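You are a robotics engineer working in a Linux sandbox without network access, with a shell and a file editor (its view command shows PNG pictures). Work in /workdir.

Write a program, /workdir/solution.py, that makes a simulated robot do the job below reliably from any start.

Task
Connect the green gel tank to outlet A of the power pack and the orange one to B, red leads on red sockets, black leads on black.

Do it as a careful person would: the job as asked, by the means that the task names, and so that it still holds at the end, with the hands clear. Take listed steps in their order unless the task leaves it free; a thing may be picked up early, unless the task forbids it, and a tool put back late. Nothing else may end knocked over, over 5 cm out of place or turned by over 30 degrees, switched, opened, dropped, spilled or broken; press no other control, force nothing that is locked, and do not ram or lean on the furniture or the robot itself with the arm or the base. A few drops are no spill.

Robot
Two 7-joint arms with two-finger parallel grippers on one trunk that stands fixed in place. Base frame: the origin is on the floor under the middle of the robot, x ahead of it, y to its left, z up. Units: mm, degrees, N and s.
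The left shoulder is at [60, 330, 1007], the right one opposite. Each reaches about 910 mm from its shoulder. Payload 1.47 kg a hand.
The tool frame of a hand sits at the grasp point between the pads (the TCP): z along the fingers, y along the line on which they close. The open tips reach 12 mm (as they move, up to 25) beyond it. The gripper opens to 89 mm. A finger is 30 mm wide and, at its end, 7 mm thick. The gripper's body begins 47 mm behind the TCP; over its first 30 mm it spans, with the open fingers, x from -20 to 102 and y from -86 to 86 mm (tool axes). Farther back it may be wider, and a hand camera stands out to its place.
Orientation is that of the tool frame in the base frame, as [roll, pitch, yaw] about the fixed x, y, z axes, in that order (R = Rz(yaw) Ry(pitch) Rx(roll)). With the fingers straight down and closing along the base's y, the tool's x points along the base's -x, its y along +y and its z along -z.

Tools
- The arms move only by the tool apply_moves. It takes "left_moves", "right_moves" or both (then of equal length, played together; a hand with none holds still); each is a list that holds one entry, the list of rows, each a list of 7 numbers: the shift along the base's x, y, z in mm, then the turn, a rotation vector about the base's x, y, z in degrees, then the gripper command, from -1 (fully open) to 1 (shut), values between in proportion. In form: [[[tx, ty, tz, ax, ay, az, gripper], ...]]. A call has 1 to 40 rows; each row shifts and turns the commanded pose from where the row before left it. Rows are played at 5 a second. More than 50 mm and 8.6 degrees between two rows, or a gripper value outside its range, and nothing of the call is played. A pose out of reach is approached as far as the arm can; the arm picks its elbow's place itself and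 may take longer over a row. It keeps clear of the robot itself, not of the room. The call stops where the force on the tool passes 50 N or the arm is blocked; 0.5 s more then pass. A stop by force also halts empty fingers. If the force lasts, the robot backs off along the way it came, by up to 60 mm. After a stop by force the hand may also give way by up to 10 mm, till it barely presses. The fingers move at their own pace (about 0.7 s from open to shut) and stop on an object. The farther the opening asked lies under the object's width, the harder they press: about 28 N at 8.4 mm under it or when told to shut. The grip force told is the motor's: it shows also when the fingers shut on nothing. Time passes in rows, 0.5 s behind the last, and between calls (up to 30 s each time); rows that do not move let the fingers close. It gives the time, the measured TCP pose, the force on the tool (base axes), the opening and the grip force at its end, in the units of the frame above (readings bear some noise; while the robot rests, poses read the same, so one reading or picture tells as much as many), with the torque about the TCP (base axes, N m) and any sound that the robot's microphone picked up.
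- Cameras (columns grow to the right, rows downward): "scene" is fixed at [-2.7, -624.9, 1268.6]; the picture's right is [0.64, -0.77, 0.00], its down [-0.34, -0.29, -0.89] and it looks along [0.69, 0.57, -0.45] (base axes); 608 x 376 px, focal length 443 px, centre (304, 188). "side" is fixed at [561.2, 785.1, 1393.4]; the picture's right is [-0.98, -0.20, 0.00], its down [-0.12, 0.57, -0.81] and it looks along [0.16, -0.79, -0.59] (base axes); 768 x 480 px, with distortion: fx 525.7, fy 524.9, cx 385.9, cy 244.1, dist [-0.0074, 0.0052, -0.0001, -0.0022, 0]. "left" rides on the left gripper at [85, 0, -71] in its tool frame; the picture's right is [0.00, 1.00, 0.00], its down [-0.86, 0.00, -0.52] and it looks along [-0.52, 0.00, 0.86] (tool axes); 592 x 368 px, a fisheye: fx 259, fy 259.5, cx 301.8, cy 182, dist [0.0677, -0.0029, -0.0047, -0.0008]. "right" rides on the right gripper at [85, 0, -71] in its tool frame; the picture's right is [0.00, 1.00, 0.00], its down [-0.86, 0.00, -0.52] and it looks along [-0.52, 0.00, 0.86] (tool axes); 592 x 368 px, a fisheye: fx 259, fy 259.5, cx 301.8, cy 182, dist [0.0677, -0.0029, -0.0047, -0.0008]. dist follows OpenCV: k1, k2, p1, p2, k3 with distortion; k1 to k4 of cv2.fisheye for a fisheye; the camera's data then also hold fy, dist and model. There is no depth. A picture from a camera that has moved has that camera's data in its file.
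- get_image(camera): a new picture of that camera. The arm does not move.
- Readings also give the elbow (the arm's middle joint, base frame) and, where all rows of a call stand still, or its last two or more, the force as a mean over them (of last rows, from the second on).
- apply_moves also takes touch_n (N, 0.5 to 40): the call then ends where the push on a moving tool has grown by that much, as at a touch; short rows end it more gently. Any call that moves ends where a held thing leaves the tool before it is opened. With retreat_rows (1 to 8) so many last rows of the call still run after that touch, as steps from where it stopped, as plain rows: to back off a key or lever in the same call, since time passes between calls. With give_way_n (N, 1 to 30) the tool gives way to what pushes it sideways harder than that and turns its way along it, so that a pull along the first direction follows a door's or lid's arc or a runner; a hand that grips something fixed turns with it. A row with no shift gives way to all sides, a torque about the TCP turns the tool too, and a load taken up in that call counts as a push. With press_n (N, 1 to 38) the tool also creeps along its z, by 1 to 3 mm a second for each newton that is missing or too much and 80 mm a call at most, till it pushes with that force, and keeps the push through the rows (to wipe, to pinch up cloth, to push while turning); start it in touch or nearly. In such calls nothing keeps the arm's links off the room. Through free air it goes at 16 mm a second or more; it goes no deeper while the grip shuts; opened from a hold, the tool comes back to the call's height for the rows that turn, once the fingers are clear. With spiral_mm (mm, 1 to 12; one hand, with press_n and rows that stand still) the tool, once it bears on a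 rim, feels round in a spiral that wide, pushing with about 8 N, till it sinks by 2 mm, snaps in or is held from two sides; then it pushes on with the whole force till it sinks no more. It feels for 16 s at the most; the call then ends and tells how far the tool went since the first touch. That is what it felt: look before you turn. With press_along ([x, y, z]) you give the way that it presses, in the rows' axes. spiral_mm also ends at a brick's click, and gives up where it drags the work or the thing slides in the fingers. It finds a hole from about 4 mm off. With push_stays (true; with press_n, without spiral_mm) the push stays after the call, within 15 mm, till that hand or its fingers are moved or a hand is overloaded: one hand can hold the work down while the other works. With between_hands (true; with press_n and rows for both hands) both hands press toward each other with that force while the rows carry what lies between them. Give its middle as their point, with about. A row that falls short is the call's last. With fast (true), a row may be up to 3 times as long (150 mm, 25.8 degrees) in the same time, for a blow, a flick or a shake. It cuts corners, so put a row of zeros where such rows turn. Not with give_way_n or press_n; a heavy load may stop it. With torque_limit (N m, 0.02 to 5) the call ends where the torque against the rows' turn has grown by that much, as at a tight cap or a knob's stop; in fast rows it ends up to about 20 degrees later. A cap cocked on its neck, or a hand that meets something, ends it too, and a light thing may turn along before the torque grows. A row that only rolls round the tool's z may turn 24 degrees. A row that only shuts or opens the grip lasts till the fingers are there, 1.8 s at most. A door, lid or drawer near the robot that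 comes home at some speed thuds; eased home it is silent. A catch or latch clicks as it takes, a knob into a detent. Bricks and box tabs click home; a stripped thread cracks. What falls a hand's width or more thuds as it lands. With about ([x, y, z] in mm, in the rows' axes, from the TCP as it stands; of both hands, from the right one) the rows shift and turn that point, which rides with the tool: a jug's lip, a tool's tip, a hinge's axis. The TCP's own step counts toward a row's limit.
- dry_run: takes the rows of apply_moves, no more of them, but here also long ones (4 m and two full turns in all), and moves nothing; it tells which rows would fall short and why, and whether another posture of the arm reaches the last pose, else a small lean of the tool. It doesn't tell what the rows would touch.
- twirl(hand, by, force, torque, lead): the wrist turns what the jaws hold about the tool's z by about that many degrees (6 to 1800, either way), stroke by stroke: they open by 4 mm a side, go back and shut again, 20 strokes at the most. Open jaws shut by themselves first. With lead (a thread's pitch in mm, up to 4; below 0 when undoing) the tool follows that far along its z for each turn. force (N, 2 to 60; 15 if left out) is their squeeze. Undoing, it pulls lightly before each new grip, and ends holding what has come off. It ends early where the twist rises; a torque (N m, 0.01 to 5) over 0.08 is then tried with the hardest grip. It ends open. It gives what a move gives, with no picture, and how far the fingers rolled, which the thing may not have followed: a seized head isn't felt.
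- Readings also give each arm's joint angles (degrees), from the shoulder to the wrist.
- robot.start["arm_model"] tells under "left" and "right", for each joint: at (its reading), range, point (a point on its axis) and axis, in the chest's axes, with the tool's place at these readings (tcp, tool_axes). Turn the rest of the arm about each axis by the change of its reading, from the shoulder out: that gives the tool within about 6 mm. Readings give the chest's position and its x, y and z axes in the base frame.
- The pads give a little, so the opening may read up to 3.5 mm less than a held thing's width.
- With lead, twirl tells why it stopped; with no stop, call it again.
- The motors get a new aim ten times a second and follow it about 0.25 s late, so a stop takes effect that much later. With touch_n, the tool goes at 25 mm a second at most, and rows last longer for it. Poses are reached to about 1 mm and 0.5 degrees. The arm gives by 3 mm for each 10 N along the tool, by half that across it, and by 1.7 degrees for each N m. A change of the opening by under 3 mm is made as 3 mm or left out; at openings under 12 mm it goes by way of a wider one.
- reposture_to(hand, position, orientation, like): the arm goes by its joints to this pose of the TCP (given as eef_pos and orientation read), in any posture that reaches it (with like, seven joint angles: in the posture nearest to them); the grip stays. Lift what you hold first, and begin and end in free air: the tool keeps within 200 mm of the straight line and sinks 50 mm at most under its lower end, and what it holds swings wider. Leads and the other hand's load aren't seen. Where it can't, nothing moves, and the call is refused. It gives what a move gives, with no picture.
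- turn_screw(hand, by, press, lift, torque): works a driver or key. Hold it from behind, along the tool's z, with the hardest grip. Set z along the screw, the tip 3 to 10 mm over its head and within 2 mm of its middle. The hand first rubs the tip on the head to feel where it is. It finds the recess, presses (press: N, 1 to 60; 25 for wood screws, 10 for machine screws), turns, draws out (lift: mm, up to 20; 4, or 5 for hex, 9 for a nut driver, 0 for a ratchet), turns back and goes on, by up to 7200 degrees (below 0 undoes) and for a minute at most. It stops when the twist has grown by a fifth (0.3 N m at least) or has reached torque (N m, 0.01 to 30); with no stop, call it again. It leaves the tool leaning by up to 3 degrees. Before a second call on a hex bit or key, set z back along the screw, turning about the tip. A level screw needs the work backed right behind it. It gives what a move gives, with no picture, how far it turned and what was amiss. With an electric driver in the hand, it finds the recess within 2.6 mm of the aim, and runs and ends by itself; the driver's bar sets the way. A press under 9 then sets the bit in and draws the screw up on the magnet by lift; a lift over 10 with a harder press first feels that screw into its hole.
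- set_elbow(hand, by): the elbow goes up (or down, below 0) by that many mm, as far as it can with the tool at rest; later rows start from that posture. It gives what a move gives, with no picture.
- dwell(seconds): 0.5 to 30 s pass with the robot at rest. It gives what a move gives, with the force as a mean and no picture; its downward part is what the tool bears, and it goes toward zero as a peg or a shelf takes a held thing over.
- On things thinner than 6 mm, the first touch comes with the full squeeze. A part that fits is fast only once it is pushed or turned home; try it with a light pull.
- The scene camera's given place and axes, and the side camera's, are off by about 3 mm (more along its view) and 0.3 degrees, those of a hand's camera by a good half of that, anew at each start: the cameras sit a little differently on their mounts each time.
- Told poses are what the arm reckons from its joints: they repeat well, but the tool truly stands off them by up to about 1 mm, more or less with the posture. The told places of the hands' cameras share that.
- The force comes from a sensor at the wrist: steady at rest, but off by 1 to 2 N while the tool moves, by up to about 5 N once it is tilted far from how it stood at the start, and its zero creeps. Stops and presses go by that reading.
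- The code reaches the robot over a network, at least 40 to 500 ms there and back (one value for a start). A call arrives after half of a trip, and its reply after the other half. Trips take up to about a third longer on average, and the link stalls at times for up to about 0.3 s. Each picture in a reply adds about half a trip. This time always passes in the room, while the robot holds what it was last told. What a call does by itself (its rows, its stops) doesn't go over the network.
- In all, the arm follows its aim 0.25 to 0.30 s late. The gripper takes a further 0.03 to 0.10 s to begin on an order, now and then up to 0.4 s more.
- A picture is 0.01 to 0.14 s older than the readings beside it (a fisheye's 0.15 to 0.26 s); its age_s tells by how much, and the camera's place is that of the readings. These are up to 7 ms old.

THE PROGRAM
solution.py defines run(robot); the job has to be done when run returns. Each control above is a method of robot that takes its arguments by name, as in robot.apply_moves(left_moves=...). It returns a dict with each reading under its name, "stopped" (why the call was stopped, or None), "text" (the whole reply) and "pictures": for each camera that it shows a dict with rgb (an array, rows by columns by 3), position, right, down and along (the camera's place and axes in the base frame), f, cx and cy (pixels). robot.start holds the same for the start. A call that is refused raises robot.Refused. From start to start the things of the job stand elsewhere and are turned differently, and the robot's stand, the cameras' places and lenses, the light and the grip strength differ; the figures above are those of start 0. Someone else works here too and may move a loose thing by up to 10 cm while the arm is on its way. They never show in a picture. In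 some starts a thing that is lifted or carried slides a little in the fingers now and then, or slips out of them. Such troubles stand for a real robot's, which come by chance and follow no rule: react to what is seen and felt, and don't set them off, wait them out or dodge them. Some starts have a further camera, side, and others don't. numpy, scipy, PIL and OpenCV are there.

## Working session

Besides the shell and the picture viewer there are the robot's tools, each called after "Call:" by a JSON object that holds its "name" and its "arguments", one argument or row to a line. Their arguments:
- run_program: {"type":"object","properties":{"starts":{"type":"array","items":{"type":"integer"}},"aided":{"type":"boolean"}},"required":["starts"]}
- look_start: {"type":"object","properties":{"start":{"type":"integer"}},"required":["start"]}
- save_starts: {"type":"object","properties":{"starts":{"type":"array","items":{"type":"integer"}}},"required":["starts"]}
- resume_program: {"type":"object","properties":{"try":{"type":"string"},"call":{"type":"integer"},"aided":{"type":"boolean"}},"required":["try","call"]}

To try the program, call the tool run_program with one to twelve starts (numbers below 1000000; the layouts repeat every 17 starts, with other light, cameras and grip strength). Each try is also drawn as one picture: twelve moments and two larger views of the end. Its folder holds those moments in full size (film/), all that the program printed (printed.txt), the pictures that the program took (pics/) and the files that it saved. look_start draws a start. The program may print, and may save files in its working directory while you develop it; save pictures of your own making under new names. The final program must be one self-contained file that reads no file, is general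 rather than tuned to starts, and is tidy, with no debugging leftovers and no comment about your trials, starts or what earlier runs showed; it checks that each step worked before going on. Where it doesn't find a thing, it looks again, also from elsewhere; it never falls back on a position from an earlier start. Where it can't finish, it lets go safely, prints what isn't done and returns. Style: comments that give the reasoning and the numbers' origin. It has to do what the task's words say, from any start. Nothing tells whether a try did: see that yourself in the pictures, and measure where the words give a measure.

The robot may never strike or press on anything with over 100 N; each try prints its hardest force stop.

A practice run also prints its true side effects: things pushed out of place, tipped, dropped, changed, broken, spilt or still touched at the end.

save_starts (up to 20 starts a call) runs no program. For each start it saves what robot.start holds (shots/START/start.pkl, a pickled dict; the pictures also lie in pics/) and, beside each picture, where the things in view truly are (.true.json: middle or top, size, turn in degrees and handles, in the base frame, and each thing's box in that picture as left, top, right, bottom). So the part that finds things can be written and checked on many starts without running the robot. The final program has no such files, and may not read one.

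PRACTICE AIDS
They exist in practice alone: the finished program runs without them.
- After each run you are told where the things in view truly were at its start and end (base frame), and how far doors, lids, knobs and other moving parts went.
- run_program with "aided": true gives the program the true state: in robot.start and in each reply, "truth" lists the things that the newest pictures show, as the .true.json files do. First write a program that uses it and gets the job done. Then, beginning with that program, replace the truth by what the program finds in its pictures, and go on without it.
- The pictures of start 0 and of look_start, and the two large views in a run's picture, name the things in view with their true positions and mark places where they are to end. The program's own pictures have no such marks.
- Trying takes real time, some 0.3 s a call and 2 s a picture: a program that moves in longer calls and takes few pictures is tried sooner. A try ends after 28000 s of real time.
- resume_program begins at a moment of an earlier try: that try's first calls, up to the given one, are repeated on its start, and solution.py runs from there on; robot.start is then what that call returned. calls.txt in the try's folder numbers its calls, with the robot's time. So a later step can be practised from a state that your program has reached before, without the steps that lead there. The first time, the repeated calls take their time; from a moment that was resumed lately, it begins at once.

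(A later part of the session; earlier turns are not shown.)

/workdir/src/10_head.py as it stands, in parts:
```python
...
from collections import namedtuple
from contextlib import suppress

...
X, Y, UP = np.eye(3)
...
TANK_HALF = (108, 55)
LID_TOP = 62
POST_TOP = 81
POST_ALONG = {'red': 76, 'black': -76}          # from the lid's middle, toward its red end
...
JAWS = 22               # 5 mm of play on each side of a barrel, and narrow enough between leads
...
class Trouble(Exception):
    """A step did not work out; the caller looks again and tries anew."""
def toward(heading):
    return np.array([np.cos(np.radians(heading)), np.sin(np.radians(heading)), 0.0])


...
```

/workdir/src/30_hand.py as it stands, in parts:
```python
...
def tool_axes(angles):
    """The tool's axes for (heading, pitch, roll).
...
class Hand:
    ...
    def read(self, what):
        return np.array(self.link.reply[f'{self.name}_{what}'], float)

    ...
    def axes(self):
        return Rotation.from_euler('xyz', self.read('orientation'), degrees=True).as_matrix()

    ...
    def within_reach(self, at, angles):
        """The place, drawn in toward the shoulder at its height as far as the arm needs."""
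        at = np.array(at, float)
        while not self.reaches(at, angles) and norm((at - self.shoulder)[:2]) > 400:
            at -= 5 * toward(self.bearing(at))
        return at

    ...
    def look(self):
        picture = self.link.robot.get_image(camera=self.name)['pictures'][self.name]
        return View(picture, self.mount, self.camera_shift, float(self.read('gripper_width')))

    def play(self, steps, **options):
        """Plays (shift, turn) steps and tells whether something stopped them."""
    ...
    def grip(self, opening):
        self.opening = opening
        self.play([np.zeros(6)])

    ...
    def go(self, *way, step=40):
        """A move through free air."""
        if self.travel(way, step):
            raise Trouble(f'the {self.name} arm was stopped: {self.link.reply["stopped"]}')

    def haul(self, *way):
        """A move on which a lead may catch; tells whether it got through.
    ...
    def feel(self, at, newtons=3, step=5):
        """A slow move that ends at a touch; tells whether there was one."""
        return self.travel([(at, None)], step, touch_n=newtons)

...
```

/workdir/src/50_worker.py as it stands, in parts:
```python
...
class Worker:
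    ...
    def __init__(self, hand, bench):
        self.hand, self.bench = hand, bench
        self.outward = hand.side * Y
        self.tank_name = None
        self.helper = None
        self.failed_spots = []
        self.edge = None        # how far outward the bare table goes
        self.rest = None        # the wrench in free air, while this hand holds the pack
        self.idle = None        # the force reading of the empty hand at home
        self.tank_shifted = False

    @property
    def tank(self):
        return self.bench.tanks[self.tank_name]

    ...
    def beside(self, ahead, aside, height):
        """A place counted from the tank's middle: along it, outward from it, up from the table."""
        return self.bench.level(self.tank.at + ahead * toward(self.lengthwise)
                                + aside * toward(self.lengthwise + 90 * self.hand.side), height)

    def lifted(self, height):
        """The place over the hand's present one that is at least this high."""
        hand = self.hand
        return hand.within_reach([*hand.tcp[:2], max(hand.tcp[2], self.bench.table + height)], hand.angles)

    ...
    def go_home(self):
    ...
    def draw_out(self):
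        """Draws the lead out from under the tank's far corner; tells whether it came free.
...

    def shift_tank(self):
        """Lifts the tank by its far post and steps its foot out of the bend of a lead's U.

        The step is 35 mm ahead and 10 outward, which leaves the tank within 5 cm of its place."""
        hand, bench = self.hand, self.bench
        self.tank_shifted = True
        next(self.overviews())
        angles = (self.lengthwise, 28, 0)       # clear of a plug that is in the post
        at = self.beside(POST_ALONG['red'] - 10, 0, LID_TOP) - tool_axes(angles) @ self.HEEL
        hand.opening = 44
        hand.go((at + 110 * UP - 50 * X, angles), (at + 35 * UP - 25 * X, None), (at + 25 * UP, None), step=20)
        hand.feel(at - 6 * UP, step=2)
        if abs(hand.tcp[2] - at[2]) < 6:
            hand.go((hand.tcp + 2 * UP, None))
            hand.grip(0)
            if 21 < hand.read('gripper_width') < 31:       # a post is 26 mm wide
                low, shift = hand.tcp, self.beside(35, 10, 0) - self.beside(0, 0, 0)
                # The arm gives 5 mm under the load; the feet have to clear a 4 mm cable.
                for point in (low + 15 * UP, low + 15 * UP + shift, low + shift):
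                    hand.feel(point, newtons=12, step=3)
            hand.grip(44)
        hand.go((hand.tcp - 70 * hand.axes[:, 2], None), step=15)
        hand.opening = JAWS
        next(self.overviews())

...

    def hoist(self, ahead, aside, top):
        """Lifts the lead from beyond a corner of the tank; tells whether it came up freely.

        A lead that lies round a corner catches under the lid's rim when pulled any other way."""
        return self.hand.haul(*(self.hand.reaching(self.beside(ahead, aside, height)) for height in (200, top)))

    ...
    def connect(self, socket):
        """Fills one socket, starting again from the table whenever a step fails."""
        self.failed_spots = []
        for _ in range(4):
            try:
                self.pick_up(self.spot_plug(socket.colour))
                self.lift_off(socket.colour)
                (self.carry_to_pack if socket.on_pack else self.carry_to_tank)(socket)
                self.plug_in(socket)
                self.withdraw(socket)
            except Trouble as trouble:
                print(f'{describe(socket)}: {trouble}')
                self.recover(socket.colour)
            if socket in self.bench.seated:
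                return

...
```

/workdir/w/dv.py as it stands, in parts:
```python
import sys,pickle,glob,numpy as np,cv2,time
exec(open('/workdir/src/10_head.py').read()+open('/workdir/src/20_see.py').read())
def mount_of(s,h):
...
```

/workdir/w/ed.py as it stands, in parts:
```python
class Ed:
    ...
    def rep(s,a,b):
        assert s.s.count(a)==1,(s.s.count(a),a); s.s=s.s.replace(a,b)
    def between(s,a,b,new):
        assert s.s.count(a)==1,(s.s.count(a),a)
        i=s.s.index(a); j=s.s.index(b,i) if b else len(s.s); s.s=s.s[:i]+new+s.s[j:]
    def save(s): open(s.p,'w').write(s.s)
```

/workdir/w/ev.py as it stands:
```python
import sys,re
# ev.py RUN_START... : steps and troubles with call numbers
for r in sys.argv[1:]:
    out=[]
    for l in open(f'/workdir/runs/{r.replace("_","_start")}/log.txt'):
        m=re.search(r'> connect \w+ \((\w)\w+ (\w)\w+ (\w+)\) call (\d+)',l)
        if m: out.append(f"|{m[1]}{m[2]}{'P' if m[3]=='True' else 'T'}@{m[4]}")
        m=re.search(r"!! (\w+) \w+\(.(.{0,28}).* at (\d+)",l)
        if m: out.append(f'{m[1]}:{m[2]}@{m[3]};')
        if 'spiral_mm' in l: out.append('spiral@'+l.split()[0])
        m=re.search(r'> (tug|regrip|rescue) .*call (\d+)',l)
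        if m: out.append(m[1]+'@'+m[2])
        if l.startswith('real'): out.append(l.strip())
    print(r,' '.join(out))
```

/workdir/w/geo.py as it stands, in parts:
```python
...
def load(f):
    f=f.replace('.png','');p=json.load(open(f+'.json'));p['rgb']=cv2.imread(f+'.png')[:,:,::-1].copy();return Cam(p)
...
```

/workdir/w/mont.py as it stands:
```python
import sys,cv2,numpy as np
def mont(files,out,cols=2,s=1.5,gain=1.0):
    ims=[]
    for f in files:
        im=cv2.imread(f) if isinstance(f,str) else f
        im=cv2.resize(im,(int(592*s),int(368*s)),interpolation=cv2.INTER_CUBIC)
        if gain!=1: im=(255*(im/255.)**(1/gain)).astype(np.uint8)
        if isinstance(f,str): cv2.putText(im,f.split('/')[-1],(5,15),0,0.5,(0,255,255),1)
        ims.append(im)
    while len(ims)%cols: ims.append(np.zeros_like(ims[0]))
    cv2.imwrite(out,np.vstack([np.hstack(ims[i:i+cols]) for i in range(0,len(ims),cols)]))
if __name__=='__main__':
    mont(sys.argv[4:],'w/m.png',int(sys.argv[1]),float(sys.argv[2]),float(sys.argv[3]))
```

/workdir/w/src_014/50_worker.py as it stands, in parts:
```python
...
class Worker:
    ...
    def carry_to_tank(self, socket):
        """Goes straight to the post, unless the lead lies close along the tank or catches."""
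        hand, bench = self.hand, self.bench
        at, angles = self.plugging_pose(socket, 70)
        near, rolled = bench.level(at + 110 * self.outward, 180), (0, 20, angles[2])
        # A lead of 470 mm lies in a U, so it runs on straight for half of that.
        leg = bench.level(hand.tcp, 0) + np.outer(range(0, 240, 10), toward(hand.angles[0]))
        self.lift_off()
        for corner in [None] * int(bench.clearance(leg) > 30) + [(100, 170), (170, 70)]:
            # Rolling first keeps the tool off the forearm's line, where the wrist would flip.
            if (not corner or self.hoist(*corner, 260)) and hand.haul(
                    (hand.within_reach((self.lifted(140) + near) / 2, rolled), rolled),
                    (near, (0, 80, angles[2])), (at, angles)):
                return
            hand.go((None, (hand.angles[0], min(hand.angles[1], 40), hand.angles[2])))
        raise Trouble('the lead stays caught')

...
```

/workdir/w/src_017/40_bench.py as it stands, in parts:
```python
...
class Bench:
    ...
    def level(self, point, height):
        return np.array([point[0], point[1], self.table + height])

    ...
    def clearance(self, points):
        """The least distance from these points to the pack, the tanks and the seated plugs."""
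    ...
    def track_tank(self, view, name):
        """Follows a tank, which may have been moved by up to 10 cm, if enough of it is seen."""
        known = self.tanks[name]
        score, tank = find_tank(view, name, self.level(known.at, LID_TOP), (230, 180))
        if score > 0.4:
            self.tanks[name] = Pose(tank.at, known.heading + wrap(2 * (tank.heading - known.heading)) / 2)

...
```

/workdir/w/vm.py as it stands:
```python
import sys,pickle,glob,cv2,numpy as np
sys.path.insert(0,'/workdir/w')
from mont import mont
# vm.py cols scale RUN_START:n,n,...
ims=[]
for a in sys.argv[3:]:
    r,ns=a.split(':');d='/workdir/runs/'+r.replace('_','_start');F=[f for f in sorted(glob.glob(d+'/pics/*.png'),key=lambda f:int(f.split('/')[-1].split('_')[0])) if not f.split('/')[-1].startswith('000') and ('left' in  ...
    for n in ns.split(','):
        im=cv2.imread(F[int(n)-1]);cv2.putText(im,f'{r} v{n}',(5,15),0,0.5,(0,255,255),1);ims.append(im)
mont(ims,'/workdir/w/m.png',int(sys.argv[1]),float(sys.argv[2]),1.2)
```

View /workdir/runs/020_start15/pics/000_side.png

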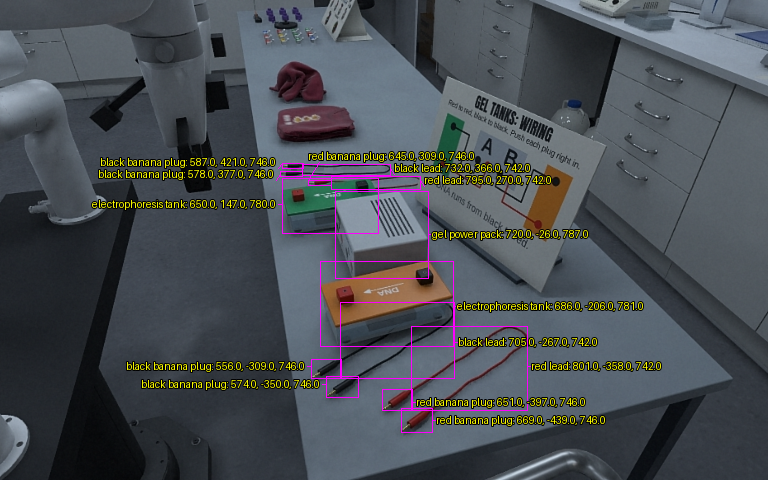

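View /workdir/runs/019_start51015/pics/027_right.png

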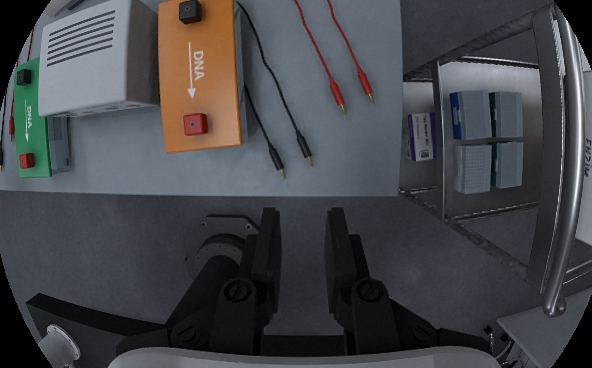

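```bash
cd /workdir && python3 w/ev.py 019_51015 | head -80; cat w/fl.py; cat w/tk.py; cat w/dev.py
```

```text
019_51015 |obT@21 lift_off:the lead stays hooked under @109; let_go:a pose is out of reach')@132; haul:a pose is out of reach')@133; let_go:a pose is out of reach')@135; enter:a pose is out of reach')@177; enter:a pose is out of reach')@181; lay_out:a pose is out of reach')@189; carry_to_tank:the lead stays caught')@225; |obP@234 haul:a pose is out of reach')@257; haul:a pose is out of reach')@259; let_go:a pose is out of reach')@262; lay_out:a pose is out of reach')@270; haul:a pose is out of reach')@295; haul:a pose is out of reach')@297; let_go:a pose is out of reach')@300; lay_out:a pose is out of reach')@309; pick_up:the plug sits badly in the f@329; haul:a pose is out of reach')@331; close_look:two views of the plug do not@349; real 1735.99
import sys,re
# fl.py RUN first last : one-line-ish trace of positions and forces
L=open(f'/workdir/runs/{sys.argv[1].replace("_","_start")}/log.txt').read().split('\n');a,b=int(sys.argv[2]),int(sys.argv[3]);c=0;o=[]
for l in L:
    m=re.search(r'^ *m(\d+) |call (\d+)$',l)
    if m: c=int(m.group(1) or m.group(2))
    if not a<=c<=b: continue
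    m=re.search(r'm(\d+) (\w) t\d+ \d+ \[(.*?)\] F \[(.*?)\] w (\S+)',l)
    if m: o.append('%s%s(%s|%s)%s'%(m[1],m[2],','.join('%.0f'%float(x) for x in m[3].split()),','.join('%.1f'%float(x) for x in m[4].split()),'!' if 'TOUCH' in l else 'STOP' if 'stopped' in l else ''))
    elif re.match(r' *> ',l): o.append('\n>'+l.split()[1])
    elif '= haul' in l: o.append('='+l.split()[-1])
    elif '!!' in l: o.append('!!'+l.split("'")[1][:30] if "'" in l else l)
    elif re.match(r' *v\d+ ',l): o.append(l.split()[0]+' '+' '.join(re.sub(r' +',' ',x) for x in re.findall(r'\(([rb] \[.*?\] \S+ \S+)\)',l) if ' 780]' not in x and ' 83' not in x.split(']')[0][-4:]))
print(' '.join(o))
import pickle,sys,numpy as np
# tk.py RUN... : tank poses as they change
for r in sys.argv[1:]:
    M=pickle.load(open('/workdir/runs/'+r.replace('_','_start')+'/views.pkl','rb')); out={}
    for m in M:
        for t in m['truth'] or []:
            if 'tank' in t['name']:
                k='L' if t['centre'][1]>-20 else 'R'; v=np.r_[t['centre'],t['yaw']%360]
                if not out.get(k) or np.abs((out[k][-1][1]-v)*[1,1,2,1]).max()>1.5: out.setdefault(k,[]).append((m['call'],v))
    for k in sorted(out):
        if len(out[k])>1 or out[k][0][1][2]>780: print(r,k,' | '.join(f"{c}: "+' '.join('%.0f'%x for x in v) for c,v in out[k]))


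# ======== development logging (never in the final build) ========
import pickle as _pk, time as _time, traceback as _tb, base64 as _b64
np.set_printoptions(precision=1, suppress=True, linewidth=250)
_log = open('log.txt', 'w', buffering=1)
_S = {'n': 0, 'calls': 0, 'truth': None, 'depth': 0, 'views': [], 'states': {}, 'W': []}
def _f(x):
    if isinstance(x, (Hand,)): return x.name
    if isinstance(x, (Worker,)): return x.hand.name
    if isinstance(x, (Bench,)): return ''
    if isinstance(x, View): return 'v%d' % x.n
    if isinstance(x, (float, np.floating)): return '%.2f' % x
    if isinstance(x, np.ndarray): return str(x).replace('  ', ' ')
    if isinstance(x, (tuple, list)): return '(' + ' '.join(_f(y) for y in x) + ')'
    return str(x)
def _w(*a): _log.write(' ' * _S['depth'] + ' '.join(_f(x) for x in a) + '\n')
def _plain(x):
    if isinstance(x, (np.ndarray, np.generic)): return ('A', x.tolist())
    if isinstance(x, tuple) and hasattr(x, '_fields'): return ('N', type(x).__name__, [_plain(y) for y in x])
    if isinstance(x, dict): return ('D', {k: _plain(v) for k, v in x.items()})
    if isinstance(x, (tuple, list, set)): return ('L', type(x).__name__, [_plain(y) for y in x])
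    return ('V', x)
def _back(x):
    if x[0] == 'A': return np.array(x[1]) if isinstance(x[1], list) else x[1]
    if x[0] == 'N': return globals()[x[1]](*[_back(y) for y in x[2]])
    if x[0] == 'D': return {k: _back(v) for k, v in x[1].items()}
    if x[0] == 'L': return {'tuple': tuple, 'list': list, 'set': set}[x[1]](_back(y) for y in x[2])
    return x[1]
def _state(w):
    W = sorted([w, w.helper], key=lambda w: w.hand.name)
    keep = lambda o, skip: {k: v for k, v in vars(o).items() if k not in skip}
    _S['states'][_S['calls']] = _plain(dict(bench=keep(w.bench, ()), hands=[keep(w.hand, ('link',)) for w in W], workers=[keep(w, ('hand', 'bench', 'helper')) for w in W]))
    _pk.dump(_S['states'], open('states.pkl', 'wb'))
def _restore(robot, st):
    st = _back(st); link = Link(robot); bench = Bench(); vars(bench).update(st['bench']); W = []
    for h, w in zip(st['hands'], st['workers']):
        hand = Hand.__new__(Hand); vars(hand).update(h); hand.link = link
        k = Worker(hand, bench); vars(k).update(w); W.append(k)
    W[0].helper, W[1].helper = W[::-1]
    return W, bench
def _wrap(owner, name, enter=False):
    fn = getattr(owner, name) if owner else globals()[name]
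    def g(*a, **k):
        if enter:
            _w('>', name, *a, 'call', _S['calls']); _S['depth'] += 1
            if isinstance(a[0], Worker): _state(a[0])
        try:
            r = fn(*a, **k)
        except Exception as e:
            if not getattr(e, 'seen', 0):
                e.seen = 1; _w('!!', name, repr(e), 'at', _S['calls'], '' if isinstance(e, Trouble) else _tb.format_exc())
            raise
        finally:
            if enter: _S['depth'] -= 1
        if not enter:
            if not (name == 'find_plugs' and len(a) > 3 and a[2] == (70, 70)): _w('=', name, *a, '->', r)
        elif r is not None: _w('<', name, r)
        return r
    if owner: setattr(owner, name, g)
    else: globals()[name] = g
for _n in [n for n in list(globals()) if n.startswith('find_')] + ['fit_plug']: _wrap(None, _n)
for _n in 'wire_tank size_up draw_out unhook lift_off shift_tank come_over hoist lay_out let_go straddle connect pick_up spot_plug close_look grasp carry_to_tank carry_to_pack approach hold_pack release_pack enter push_home put_down withdraw recover feel_height lanes tug regrip free_spot inspect rescue'.split():
    if hasattr(Worker, _n): _wrap(Worker, _n, True)
_re = Hand.raise_elbow
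def _r2(self):
    a = self.read('elbow'); n = _S['calls']; _re(self)
    if n != _S['calls']: _w('e%d' % _S['calls'], a, self.read('elbow'), self.tcp, np.round(self.read('joint angles')).astype(int), self.link.reply['stopped'])
Hand.raise_elbow = _r2
_wrap(Hand, 'unwind'); _wrap(Hand, 'haul'); _wrap(Worker, 'bare_spot')
_play, _look = Hand.play, Hand.look
def _p(self, steps, **o):
    r = _play(self, steps, **o); L = self.link.reply; ot = 'right' if self.name == 'left' else 'left'; F = np.array(L[ot + '_wrist_force'])
    _w('m%d' % _S['calls'], self.name[0], 't%.0f' % L['t'], len(steps), self.tcp, 'F', self.wrench[:3], 'w', '%.1f' % self.read('gripper_width'), *(['O', F, np.array(L[ot + '_eef_pos'])] if norm(F) > 12 else []), 'J', np.round(self.read('joint angles')).astype(int), *[k for k in o if k in ('spiral_mm', 'push_stays')], 'lean%d' % self.lean if self.lean else '', 'TOUCH' if 'changed by' in (L['stopped'] or '') else (L['stopped'] or '')[:120], L.get('heard') or '')
    return r
def _l(self):
    v = _look(self); _S['n'] += 1; v.n = _S['n']
    _S['views'].append(dict(n=v.n, hand=self.name, mount=self.mount, shift=self.camera_shift, width=float(self.read('gripper_width')), truth=_S['truth'], tip=self.tip, call=_S['calls']))
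    _pk.dump(_S['views'], open('views.pkl', 'wb'))
    T = _S['truth'] or []
    _w('v%d' % v.n, self.name, *[(t['name'][0], np.array(t['centre']).astype(int), int(t['yaw']), int(t['tilt'])) for t in T if 'plug' in t['name'] and norm(t['centre'] - v.tcp) < 420])
    if self.holds_plug():
        P = [t for t in T if 'plug' in t['name']]
        if P:
            t = min(P, key=lambda t: norm(t['centre'] - v.tcp)); _w('  held truth centre in tool', v.tool.T @ (t['centre'] - v.tcp), 'tilt', t['tilt'])
    return v
Hand.play, Hand.look = _p, _l
class _R:
    def __init__(s, r): s.r = r; s.start = r.start; s.Refused = r.Refused
    def __getattr__(s, n):
        def g(**k):
            _S['calls'] += 1; r = getattr(s.r, n)(**k)
            if n == 'get_image': _S['truth'] = r.pop('truth', None)
            else: r.pop('truth', None)
            return r
        return g
_run = run
def run(robot):
    t = _time.time()
    try: _run(_R(robot))
    except Exception: _w(_tb.format_exc()); print(_tb.format_exc()[-600:])
    _w('real', _time.time() - t)
```

```bash
cd /workdir && python3 w/fl.py 019_51015 27 110 | cut -c1-1500; python3 w/tk.py 019_51015 | cut -c1-600; cat w/res.py; cat w/ed.py; cat mk.sh
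```

```text
27r(562,-304,841|0.1,-0.3,0.2) 28r(562,-305,796|0.2,-0.1,0.1) 29r(562,-304,780|0.1,-0.1,0.2) 30r(562,-305,765|0.0,-0.1,0.4)! 31r(562,-305,765|0.0,0.0,0.1) 32r(576,-298,806|-0.1,-0.2,0.1) v12 b [ 570 -302 786] -66 90 b [ 574 -349 746] -66 90 r [ 652 -397 746] -67 90 r [ 669 -439 746] -67 90 
>lift_off 
>draw_out 34r(693,-290,799|-0.5,-0.3,-0.4) 35r(704,-288,806|-0.7,-0.2,-0.7) 36r(716,-286,811|-0.8,-0.1,-1.0) 37r(729,-285,815|-0.9,0.1,-0.9) 38r(740,-283,821|-0.9,0.0,-1.1) 39r(752,-282,826|-1.3,0.2,-1.0) 40r(765,-280,831|-1.1,0.2,-1.5) 41r(776,-278,839|-1.6,-0.1,-1.8) 42r(790,-277,845|-1.5,0.1,-2.0) 43r(802,-275,850|-1.5,-0.1,-1.8) 44r(812,-278,860|-2.1,0.0,-2.6) 45r(822,-280,870|-1.8,0.3,-2.6) 46r(832,-281,880|-1.8,0.3,-2.9) 47r(843,-284,890|-2.7,0.8,-3.7) 48r(753,-285,812|0.3,-0.3,-0.1) 49r(694,-294,801|-0.1,-0.2,-0.2) 50r(584,-298,806|1.4,0.2,-0.5)! 51r(585,-298,806|1.3,0.3,-0.3) 52r(596,-295,804|0.1,-0.1,0.0) 53r(596,-295,804|0.2,0.0,-0.1) =False 
>let_go 54r(596,-295,805|0.2,-0.1,-0.1) 55r(597,-296,778|0.4,-2.3,1.0)! 56r(597,-298,779|1.1,-4.5,2.1) 57r(596,-295,828|0.0,-0.1,0.0) 
>shift_tank 58r(545,-344,1030|0.2,-0.2,-0.1) v13 b [ 589 -300 752] -69 68 b [ 578 -347 746] -65 90 r [ 652 -397 746] -67 90 r [ 669 -439 746] -67 90 60r(754,-189,856|0.0,-0.2,-0.3) 61r(756,-189,830|-0.1,-0.3,1.6)! 62r(755,-188,831|0.2,-0.1,-0.2) 63r(755,-189,832|-0.2,-0.9,-0.1) 64r(755,-189,843|-1.8,-0.5,-9.1) 65r(791,-194,849|-2.4,0.0,-8.3) 66r(795,-195,836|4.4,0.3,-4.4) 67r(795,-194,837|0.1,-0.3,-0.1) 68r(759,-198,894|-0.1,-0.4,-0.5) 69r(545,-344,1031|-0.1,-0.3,0.1) v14 b [ 607 -285 751] -81 70 b [ 605 -338 746] -74 90 r [ 652 -397 746] -67 90 r [ 669 -439 746] -67 90 
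>pick_up 
>close_look 71r(573,-305,861|0.2,-0.1,0.1) v15 b [ 607 -285 751] -81 70 b [ 605 -338 746] -74 90 r [ 652 -397 746] -67 90 r [ 669 -439 746] -67 90 73r(607,-416,842|0.0,0.0,0.1) v16 b [ 607 -285 751] -81 70 b [ 605 -338 746] -74 90 r [ 652 -397 746] -67 90 r [ 669 -439 746] -67 90 
>grasp 
>straddle 75r(584,-308,841|0.1,-0.3,-0.4) 76r(597,-297,799|0.0,-0.4,-0.2) 77r(601,-291,785|-0.1,-0.2,-0.3) 78r(605,-289,772|-0.2,0.0,0.2)! 79r(605,-289,772|-0.1,-0.1,-0.2) 80r(607,-296,814|0.2,-0.2,-0.6) v17 b [ 609 -293 793] -82 70 b [ 605 -339 746] -74 90 r [ 652 -397 746] -67 90 r [ 669 -439 746] -67 90 
>draw_out 82r(739,-288,801|-0.2,-0.2,-0.4) 83r(751,-285,806|-0.2,-0.3,-0.1) 84r(763,-282,810|-0.1,-0.3,-0.2) 85r(774,-281,815|0.0,-0.1,-0.3) 86r(787,-278,820|-0.3,-0.5,-0.5) 87r(799,-276,826|-0.2,-0.4,-0.1) 88r(811,-274,832|-0.1,-0.4,-0.3) 89r(823,-272,838|-0.2,-0.2,-0.3) 90r(836,-270,844|-0.1,-0.3,-0.2) 91r(848,-267,851|-0.2,-0.3,-0.2) 92r(847,-271,864|-0.1,-0.3,-0.3) 93r(845,-274,877|0.1,-0.1,-0.5) 94r(844,-276,890|-0.2,-0.2,-0.5) 95r(841,-276,904|0.0,-0.3,-0.4) 96r(838,-277,917|-0.2,0.1,-0.8) 97r(836,-276,929|-0.4,-0.2,-1.2) 98r(832,-278,942|-0.9,0.1,-2.6) 99r(829,-277,955|-1.1,0.7,-4.3) 100r(799,-280,813|-0.1,-0.1,-0.2) 101r(740,-291,801|-0.1,-0.5,-0.4) 102r(593,-297,805|1.6,0.4,-0.5)! 103r(593,-297,805|1.3,0.5,-0.4) 104r(603,-292,805|0.3,0.3,0.0) 105r(604,-291,805|0.1,0.0,-0.1) =False 
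>let_go 106r(604,-291,805|0.0,0.1,-0.3) 107r(604,-292,767|-0.3,-0.6,1.6)! 108r(604,-292,766|0.2,0.1,0.0) 109r(604,-291,817|-0.1,0.0,0.0) !!the lead stays hooked under th 
>recover 
>lay_out 
>let_go 110r(603,-292,866|0.3,-0.1,0.0)
019_51015 R 5: 686 -206 781 184 | 59: 689 -199 781 187 | 70: 729 -204 782 187 | 141: 838 -216 782 186 | 206: 840 -220 782 188 | 235: 873 -217 781 194 | 267: 913 -247 782 222
# res.py RUN_START CALL 'python using W (workers), bench' -> dev build that goes on from that call's saved state
import sys,pickle,subprocess
st=pickle.load(open('/workdir/runs/'+sys.argv[1].replace('_','_start')+'/states.pkl','rb'))[int(sys.argv[2])]
code='\n'.join('    '+l for l in sys.argv[3].split('\n'))
open('/workdir/w/extra.py','w').write(f"\ndef _run(robot):\n    _S['calls'] = {sys.argv[2]}\n    W, bench = _restore(robot, {st!r})\n{code}\n")
subprocess.run(['/workdir/mk.sh','w/extra.py'])
class Ed:
    def __init__(s,n): s.p='/workdir/src/'+n; s.s=open(s.p).read()
    def rep(s,a,b):
        assert s.s.count(a)==1,(s.s.count(a),a); s.s=s.s.replace(a,b)
    def between(s,a,b,new):
        assert s.s.count(a)==1,(s.s.count(a),a)
        i=s.s.index(a); j=s.s.index(b,i) if b else len(s.s); s.s=s.s[:i]+new+s.s[j:]
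    def save(s): open(s.p,'w').write(s.s)
#!/bin/bash
# mk.sh = dev build with logging; mk.sh final = clean build
cd /workdir
if [ "$1" = final ]; then cat src/*.py > solution.py; else cat src/*.py w/dev.py $1 > solution.py; fi
python3 -c "import ast;ast.parse(open('solution.py').read())" && (python3 -m pyflakes solution.py 2>/dev/null; wc -l solution.py)
```

```bash
cd /workdir && python3 w/vm.py 2 1.0 019_51015:9,10,13,14
```

```text
(no output)
```

View /workdir/w/m.png

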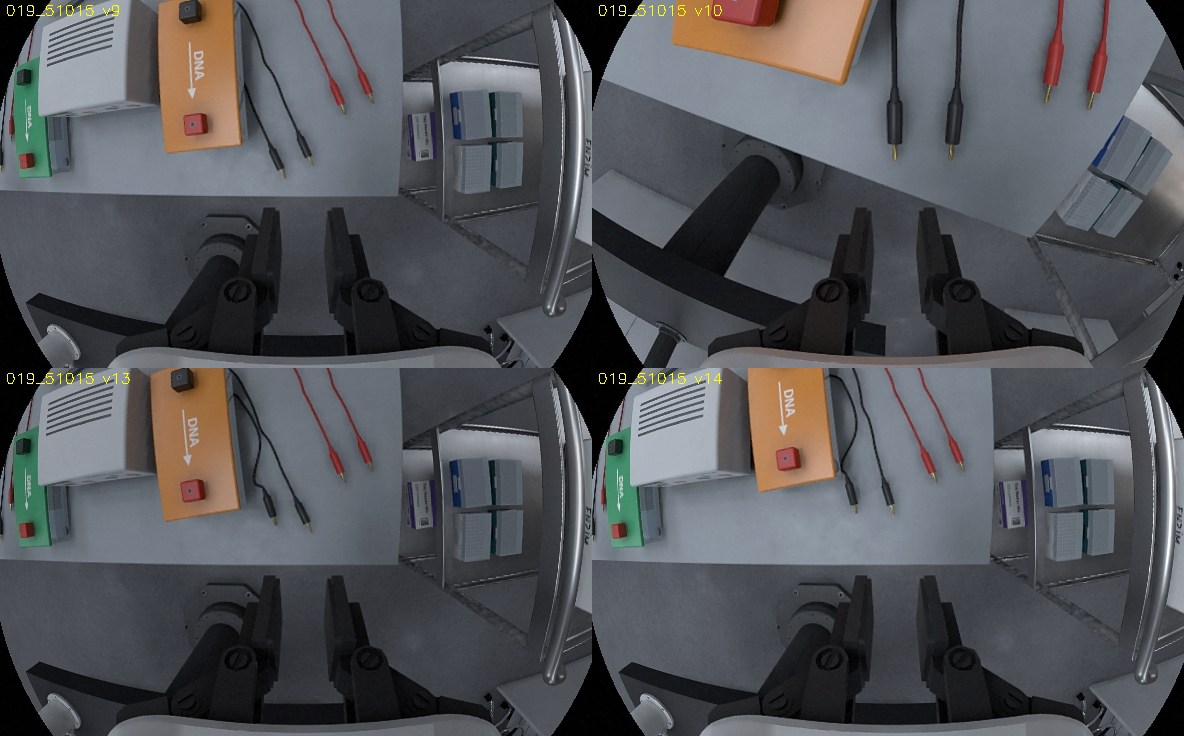

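```bash
cd /workdir
cat > /tmp/e1.py <<'E'
import sys; sys.path.insert(0,'/workdir/w')
from ed import Ed
e=Ed('10_head.py'); e.rep('from contextlib import suppress','from contextlib import contextmanager, suppress')
e.rep("LID_TOP = 62\n","FEET_ASIDE = 43                                 # from the tank's middle line\nLID_TOP = 62\n"); e.save()
e=Ed('50_worker.py')
e.rep("        self.tank_shifted = False\n","")
e.between("    def shift_tank(self):","    def hoist(self",'''    @contextmanager
    def tipping(self, owner):
        """Holds the other worker's tank by its near post, tipped by 10 deg onto its inner feet."""
        hand, angles = self.hand, (owner.lengthwise, 30, 0)     # clear of a plug that is in the post

        def over_post(height):
            heel = owner.beside(-POST_ALONG['red'] - 10, 0, LID_TOP + height)
            return heel - tool_axes(angles) @ self.HEEL

        hand.opening = 44
        try:
            hand.go((hand.within_reach(over_post(200), angles), angles))
            self.bench.track_tank(hand.look(), owner.tank_name)
            hand.go((over_post(45) - 25 * X, None), (over_post(25), None), step=20)
            hand.feel(over_post(-6), step=2)
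            if abs(hand.tcp - over_post(0))[2] > 6:
                raise Trouble('the fingers did not come down beside the post')
            hand.go((hand.tcp + 2 * UP, None))
            hand.grip(0)
            if not 21 < hand.read('gripper_width') < 31:        # a post is 26 mm wide
                raise Trouble('the fingers shut on no post')
            turn = 10 * owner.hand.side * toward(owner.lengthwise)
            lever = hand.tcp - owner.beside(0, -FEET_ASIDE, 0)
            # The arm gives 5 mm under its share of the tank's weight.
            step = np.r_[Rotation.from_rotvec(turn, degrees=True).apply(lever) - lever + 5 * UP, turn] / 8
            hand.play([step] * 8)
            try:
                yield
            finally:
                hand.play([-step] * 8)
        finally:
            hand.grip(44)
            hand.go((hand.tcp - 70 * hand.axes[:, 2], None), step=15)
            hand.opening = JAWS
            self.go_home()

    def unhook(self):
        """Pulls the lead away, low and aslant, while the other hand holds the tank's foot off it."""
        hand, angles = self.hand, (self.lengthwise - 40 * self.hand.side, 0, 0)
        hand.go((self.beside(60, 85, 70), None), step=12)
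        # Half a lead reaches 240 mm from the foot; the pull goes on for another 130.
        hand.haul((self.beside(-60, 200, 50), angles))
        with self.helper.tipping(self):
            hand.haul((self.beside(-175, 290, 45), None))

    def lift_off(self):
        """Lifts the plug with some give toward its cable, and frees a lead that runs to the tank."""
        hand, bench = self.hand, self.bench
        abreast = (hand.tcp - self.tank.at) @ self.outward > 75
        # A lead of 470 mm lies in a U, so it runs on straight for half of that.
        leg = bench.level(hand.tcp, 0) + np.outer(range(0, 240, 10), toward(hand.angles[0]))
        if not (abreast and abs(hand.angles[0]) < 45 and bench.clearance(leg) < 20):
            # Elsewhere than abreast of the tank it goes high enough to clear the seated plugs.
            hand.haul((hand.within_reach(self.lifted(110 if abreast else 170) + 30 * X, hand.angles), None))
        elif not self.draw_out():
            self.unhook()
            if not self.draw_out():
                raise Trouble('the lead stays hooked under the tank')

''')
e.rep("self.lift_off(socket.colour)","self.lift_off()")
e.save()
E
python3 /tmp/e1.py; sed -i "s/'wire_tank size_up draw_out/'wire_tank size_up draw_out/" w/dev.py; grep -n "lift_off\|> draw_out" runs/019_start51015/log.txt | head -5; python3 -c "
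import pickle;print(sorted(pickle.load(open('runs/019_start51015/states.pkl','rb')))[:20])"
```

```text
136: > lift_off right black call 33
137:  > draw_out right call 33
204:  > draw_out right call 81
236:  !! lift_off Trouble('the lead stays hooked under the tank') at 109 
269: > lift_off right black call 123
[16, 20, 21, 22, 26, 33, 53, 57, 70, 74, 81, 105, 109, 111, 112, 116, 123, 130, 132, 133]
```

```bash
cd /workdir && python3 w/res.py 019_51015 33 "
w=W[1]
tp=Worker.tipping
@contextmanager
def tp2(self,o):
    with tp(self,o):
        o.hand.look(); self.hand.look(); robot.get_image(camera='scene')
        yield
        o.hand.look(); robot.get_image(camera='scene')
    o.hand.look()
Worker.tipping=tp2
w.lift_off()
w.hand.look()
s=Socket('orange','black',False)
w.carry_to_tank(s); w.plug_in(s); w.withdraw(s)
w.connect(Socket('orange','black',True))
next(w.overviews())"
```

```text
1563 solution.py
```

Call:
{"name": "resume_program", "arguments": {
  "try": "019_start51015",
  "call": 33,
  "aided": true
}}

```text
start 51015: the program ran to its end; ended at 406 s after 158 calls; force stops 0; side effects: none; picture: runs/021_start51015/film.png
truly, at the start (base frame, mm): red lead middle [795.0, 270.0, 742.0]; red banana plug middle [640.0, 264.0, 746.0], turned -96.0 degrees; red banana plug middle [645.0, 309.0, 746.0], turned -96.0 degrees; black lead middle [732.0, 367.0, 742.0]; black banana plug middle [577.0, 378.0, 746.0], turned -103.0 degrees; black banana plug middle [587.0, 422.0, 746.0], turned -103.0 degrees; black lead middle [705.0, -266.0, 742.0]; black banana plug middle [556.0, -308.0, 746.0], turned -66.0 degrees; black banana plug middle [574.0, -349.0, 746.0], turned -66.0 degrees; red lead middle [801.0, -358.0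, 742.0]; red banana plug middle [652.0, -397.0, 746.0], turned -67.0 degrees; red banana plug middle [669.0, -439.0, 746.0], turned -67.0 degrees; electrophoresis tank middle [650.0, 148.0, 780.0], turned -179.0 degrees
truly, at the end (base frame, mm): red lead middle [795.0, 270.0, 742.0]; red banana plug middle [640.0, 264.0, 746.0], turned -96.0 degrees; red banana plug middle [645.0, 309.0, 746.0], turned -96.0 degrees; black lead middle [732.0, 367.0, 742.0]; black banana plug middle [577.0, 378.0, 746.0], turned -103.0 degrees; black banana plug middle [587.0, 422.0, 746.0], turned -103.0 degrees; black lead middle [693.0, -131.0, 783.0]; black banana plug middle [764.0, -196.0, 835.0], turned -34.0 degrees; black banana plug middle [632.0, -52.0, 780.0], turned 90.0 degrees; red lead middle [801.0, -362.0, 742.0]; red banana plug middle [659.0, -422.0, 746.0], turned -57.0 degrees; red banana plug middle [669.0, -439.0, 746.0], turned -67.0 degrees; electrophoresis tank middle [650.0, 148.0, 780.0], turned -179.0 degrees; electrophoresis tank middle [689.0, -203.0, 780.0], turned -175.0 degrees; gel power pack middle [720.0, -25.0, 787.0], turned -89.0 degrees
truly, parts that move: tip box lid turns from 0 (shut) to 110 (open) degrees: -0 at the start, -0 to -0 on the way, -0 at the end; tip box lid turns from 0 (shut) to 110 (open) degrees: -0 at the start, -0 to -0 on the way, -0 at the end; tip box lid turns from 0 (shut) to 110 (open) degrees: -0 at the start, -0 to -0 on the way, -0 at the end
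```

```bash
cd /workdir && python3 w/fl.py 021_51015 33 110 | cut -c1-1800; python3 w/tk.py 021_51015 | cut -c1-600; ls runs/021_start51015/pics | grep png | head -30; cat w/mont.py
```

```text
>lift_off 
>draw_out 34r(692,-289,800|-0.4,-0.2,-0.6) 35r(705,-289,805|-0.6,-0.2,-0.7) 36r(717,-286,811|-0.8,-0.3,-0.8) 37r(728,-284,816|-1.1,0.0,-0.8) 38r(740,-283,820|-1.1,0.1,-1.0) 39r(752,-282,825|-1.1,0.1,-1.1) 40r(765,-279,832|-1.2,0.2,-1.6) 41r(776,-279,838|-1.4,0.0,-1.5) 42r(789,-277,844|-1.6,0.2,-2.0) 43r(802,-276,851|-1.8,-0.2,-2.3) 44r(812,-278,861|-2.0,0.2,-2.5) 45r(823,-279,870|-1.9,0.4,-2.7) 46r(832,-282,880|-1.9,0.4,-2.8) 47r(842,-283,889|-2.6,0.7,-4.0) 
>unhook 48r(753,-284,813|0.1,-0.3,0.1) 49r(653,-396,792|0.9,0.8,-0.2)! 50r(653,-396,792|0.9,1.0,-0.3) 51r(660,-386,790|0.0,-0.4,0.1) 52r(660,-386,790|0.0,-0.3,0.2) =False 53l(586,-198,1031|-0.3,-0.8,-0.3) v1 b [ 655 -391 770] -51 88 b [ 577 -348 746] -65 90 r [ 652 -397 746] -67 90 r [ 669 -439 746] -67 90 55l(603,-210,856|-0.3,-0.7,-0.1) 56l(603,-212,830|-0.3,-0.3,0.7)! 57l(603,-212,832|-0.1,-0.5,-0.1) 58l(603,-212,832|-0.4,-1.2,0.0) 59l(600,-194,838|0.4,0.8,-8.3) v2 b [ 655 -391 770] -51 88 b [ 577 -348 746] -65 90 r [ 652 -397 746] -67 90 r [ 669 -439 746] -67 90 v3 b [ 655 -391 770] -51 88 b [ 577 -348 746] -65 90 r [ 652 -397 746] -67 90 r [ 669 -439 746] -67 90 63r(554,-510,785|0.2,-0.2,0.1) =True v4 b [ 549 -515 765] -51 87 b [ 527 -350 746] -108 90 r [ 660 -423 746] -55 90 r [ 669 -439 746] -67 90 66l(603,-210,832|-2.8,1.7,-4.3) 67l(604,-211,832|-0.3,-0.3,0.0) 68l(568,-214,892|0.0,-0.1,-0.3) 69l(544,297,1030|0.0,-0.4,-0.2) v5 b [ 549 -515 765] -51 87 b [ 527 -350 746] -108 90 r [ 660 -423 746] -55 90 r [ 669 -439 746] -67 90 
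>draw_out 71r(700,-282,802|-0.1,-0.4,0.0) 72r(711,-282,805|-0.2,-0.5,-0.3) 73r(724,-280,810|-0.3,-0.2,-0.4) 74r(735,-277,816|-0.1,-0.3,-0.3) 75r(747,-275,821|-0.1,-0.3,-0.1) 76r(758,-272,826|0.0,-0.4,-0.2) 77r(771,-271,832|-0.3,-0.3,-0.2) 78r(783,-268,838|-0.1,-0.1,-0.2) 79r(796,-266,844|0.0,-0.7,-0.3) 80r(808,-264,850|0.0,-0.2,-0.3) 81r(818,-266,861|-0.2,-0.2,-0.3) 82r(826,-267,870|-0.2,-0.4,-0.4) 83r(835,-268,881|0.0,-0.1,-0.4) 84r(845,-270,891|0.1,-0.2,-0.5) 85r(841,-270,903|0.1,-0.2,-0.3) 86r(838,-270,917|0.0,-0.2,-0.5) 87r(835,-271,930|0.0,-0.3,-0.4) 88r(832,-271,942|-0.2,-0.4,-0.4) 89r(829,-271,956|0.0,-0.2,-0.4) v6 b [ 829 -272 935] -90 70 b [ 573 -357 746] -80 90 r [ 659 -422 746] -57 90 r [ 669 -439 746] -67 90 
>carry_to_tank 
>come_over 91r(753,-314,921|0.0,-0.3,-0.3) =True v7 b [ 753 -316 900] -90 70 b [ 572 -352 746] -80 90 r [ 659 -422 746] -57 90 r [ 669 -439 746] -67 90 93r(755,-322,920|-0.4,-0.4,-0.7) =True 94r(754,-322,920|-0.5,-0.6,-0.5) =True 95r(754,-320,921|-0.6,-0.9,-0.7) =True 97r(754,-212,926|-0.3,-0.9,-0.8) =True 
>approach 99r(754,-211,926|-0.8,-0.9,-0.7) 100r(754,-212,882|-0.7,-0.9,-0.7) v8 b [ 766 -197 875] -34 0 b [ 608 -333 746] -64 90 r [ 659 -422 746] -57 90 r [ 669 -439 746] -67 90 
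>enter 102r(758,-214,868|-0.7,-0.8,-0.8) 103r(758,-214,858|-0.4,-0.8,0.0)! 104r(752,-211,866|-0.8,-1.0,-0.7) 105r(753,-210,863|-0.7,-0.9,-0.8) 106r(753,-210,860|-0.7,-0.8,-1.0) 107r(753,-211,853|-1.7,-1.0,1.6) 
>push_home 108r(752,-210,852|-0.6,-0.9,3.9) 109r(753,-210,850|-1.6,-1.0,3.0) 110r(753,-210,848|-1.8,-1.0,3.0)
021_51015 R 54: 688 -201 781 188 | 60: 687 -193 787 185 | 64: 686 -194 788 185 | 70: 689 -203 780 185
044_right.png
071_left.png
078_right.png
079_left.png
080_scene.png
083_right.png
084_scene.png
090_right.png
113_right.png
115_right.png
126_right.png
149_right.png
151_right.png
154_right.png
161_right.png
191_left.png
195_right.png
227_right.png
import sys,cv2,numpy as np
def mont(files,out,cols=2,s=1.5,gain=1.0):
    ims=[]
    for f in files:
        im=cv2.imread(f) if isinstance(f,str) else f
        im=cv2.resize(im,(int(592*s),int(368*s)),interpolation=cv2.INTER_CUBIC)
        if gain!=1: im=(255*(im/255.)**(1/gain)).astype(np.uint8)
        if isinstance(f,str): cv2.putText(im,f.split('/')[-1],(5,15),0,0.5,(0,255,255),1)
        ims.append(im)
    while len(ims)%cols: ims.append(np.zeros_like(ims[0]))
    cv2.imwrite(out,np.vstack([np.hstack(ims[i:i+cols]) for i in range(0,len(ims),cols)]))
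if __name__=='__main__':
    mont(sys.argv[4:],'w/m.png',int(sys.argv[1]),float(sys.argv[2]),float(sys.argv[3]))
```

```bash
cd /workdir && P=runs/021_start51015/pics; python3 w/mont.py 2 1.0 1.2 $P/071_left.png $P/078_right.png $P/079_left.png $P/080_scene.png $P/083_right.png $P/084_scene.png $P/090_right.png $P/191_left.png; python3 w/ev.py 021_51015
```

```text
021_51015 |obP@120 real 533.33
```

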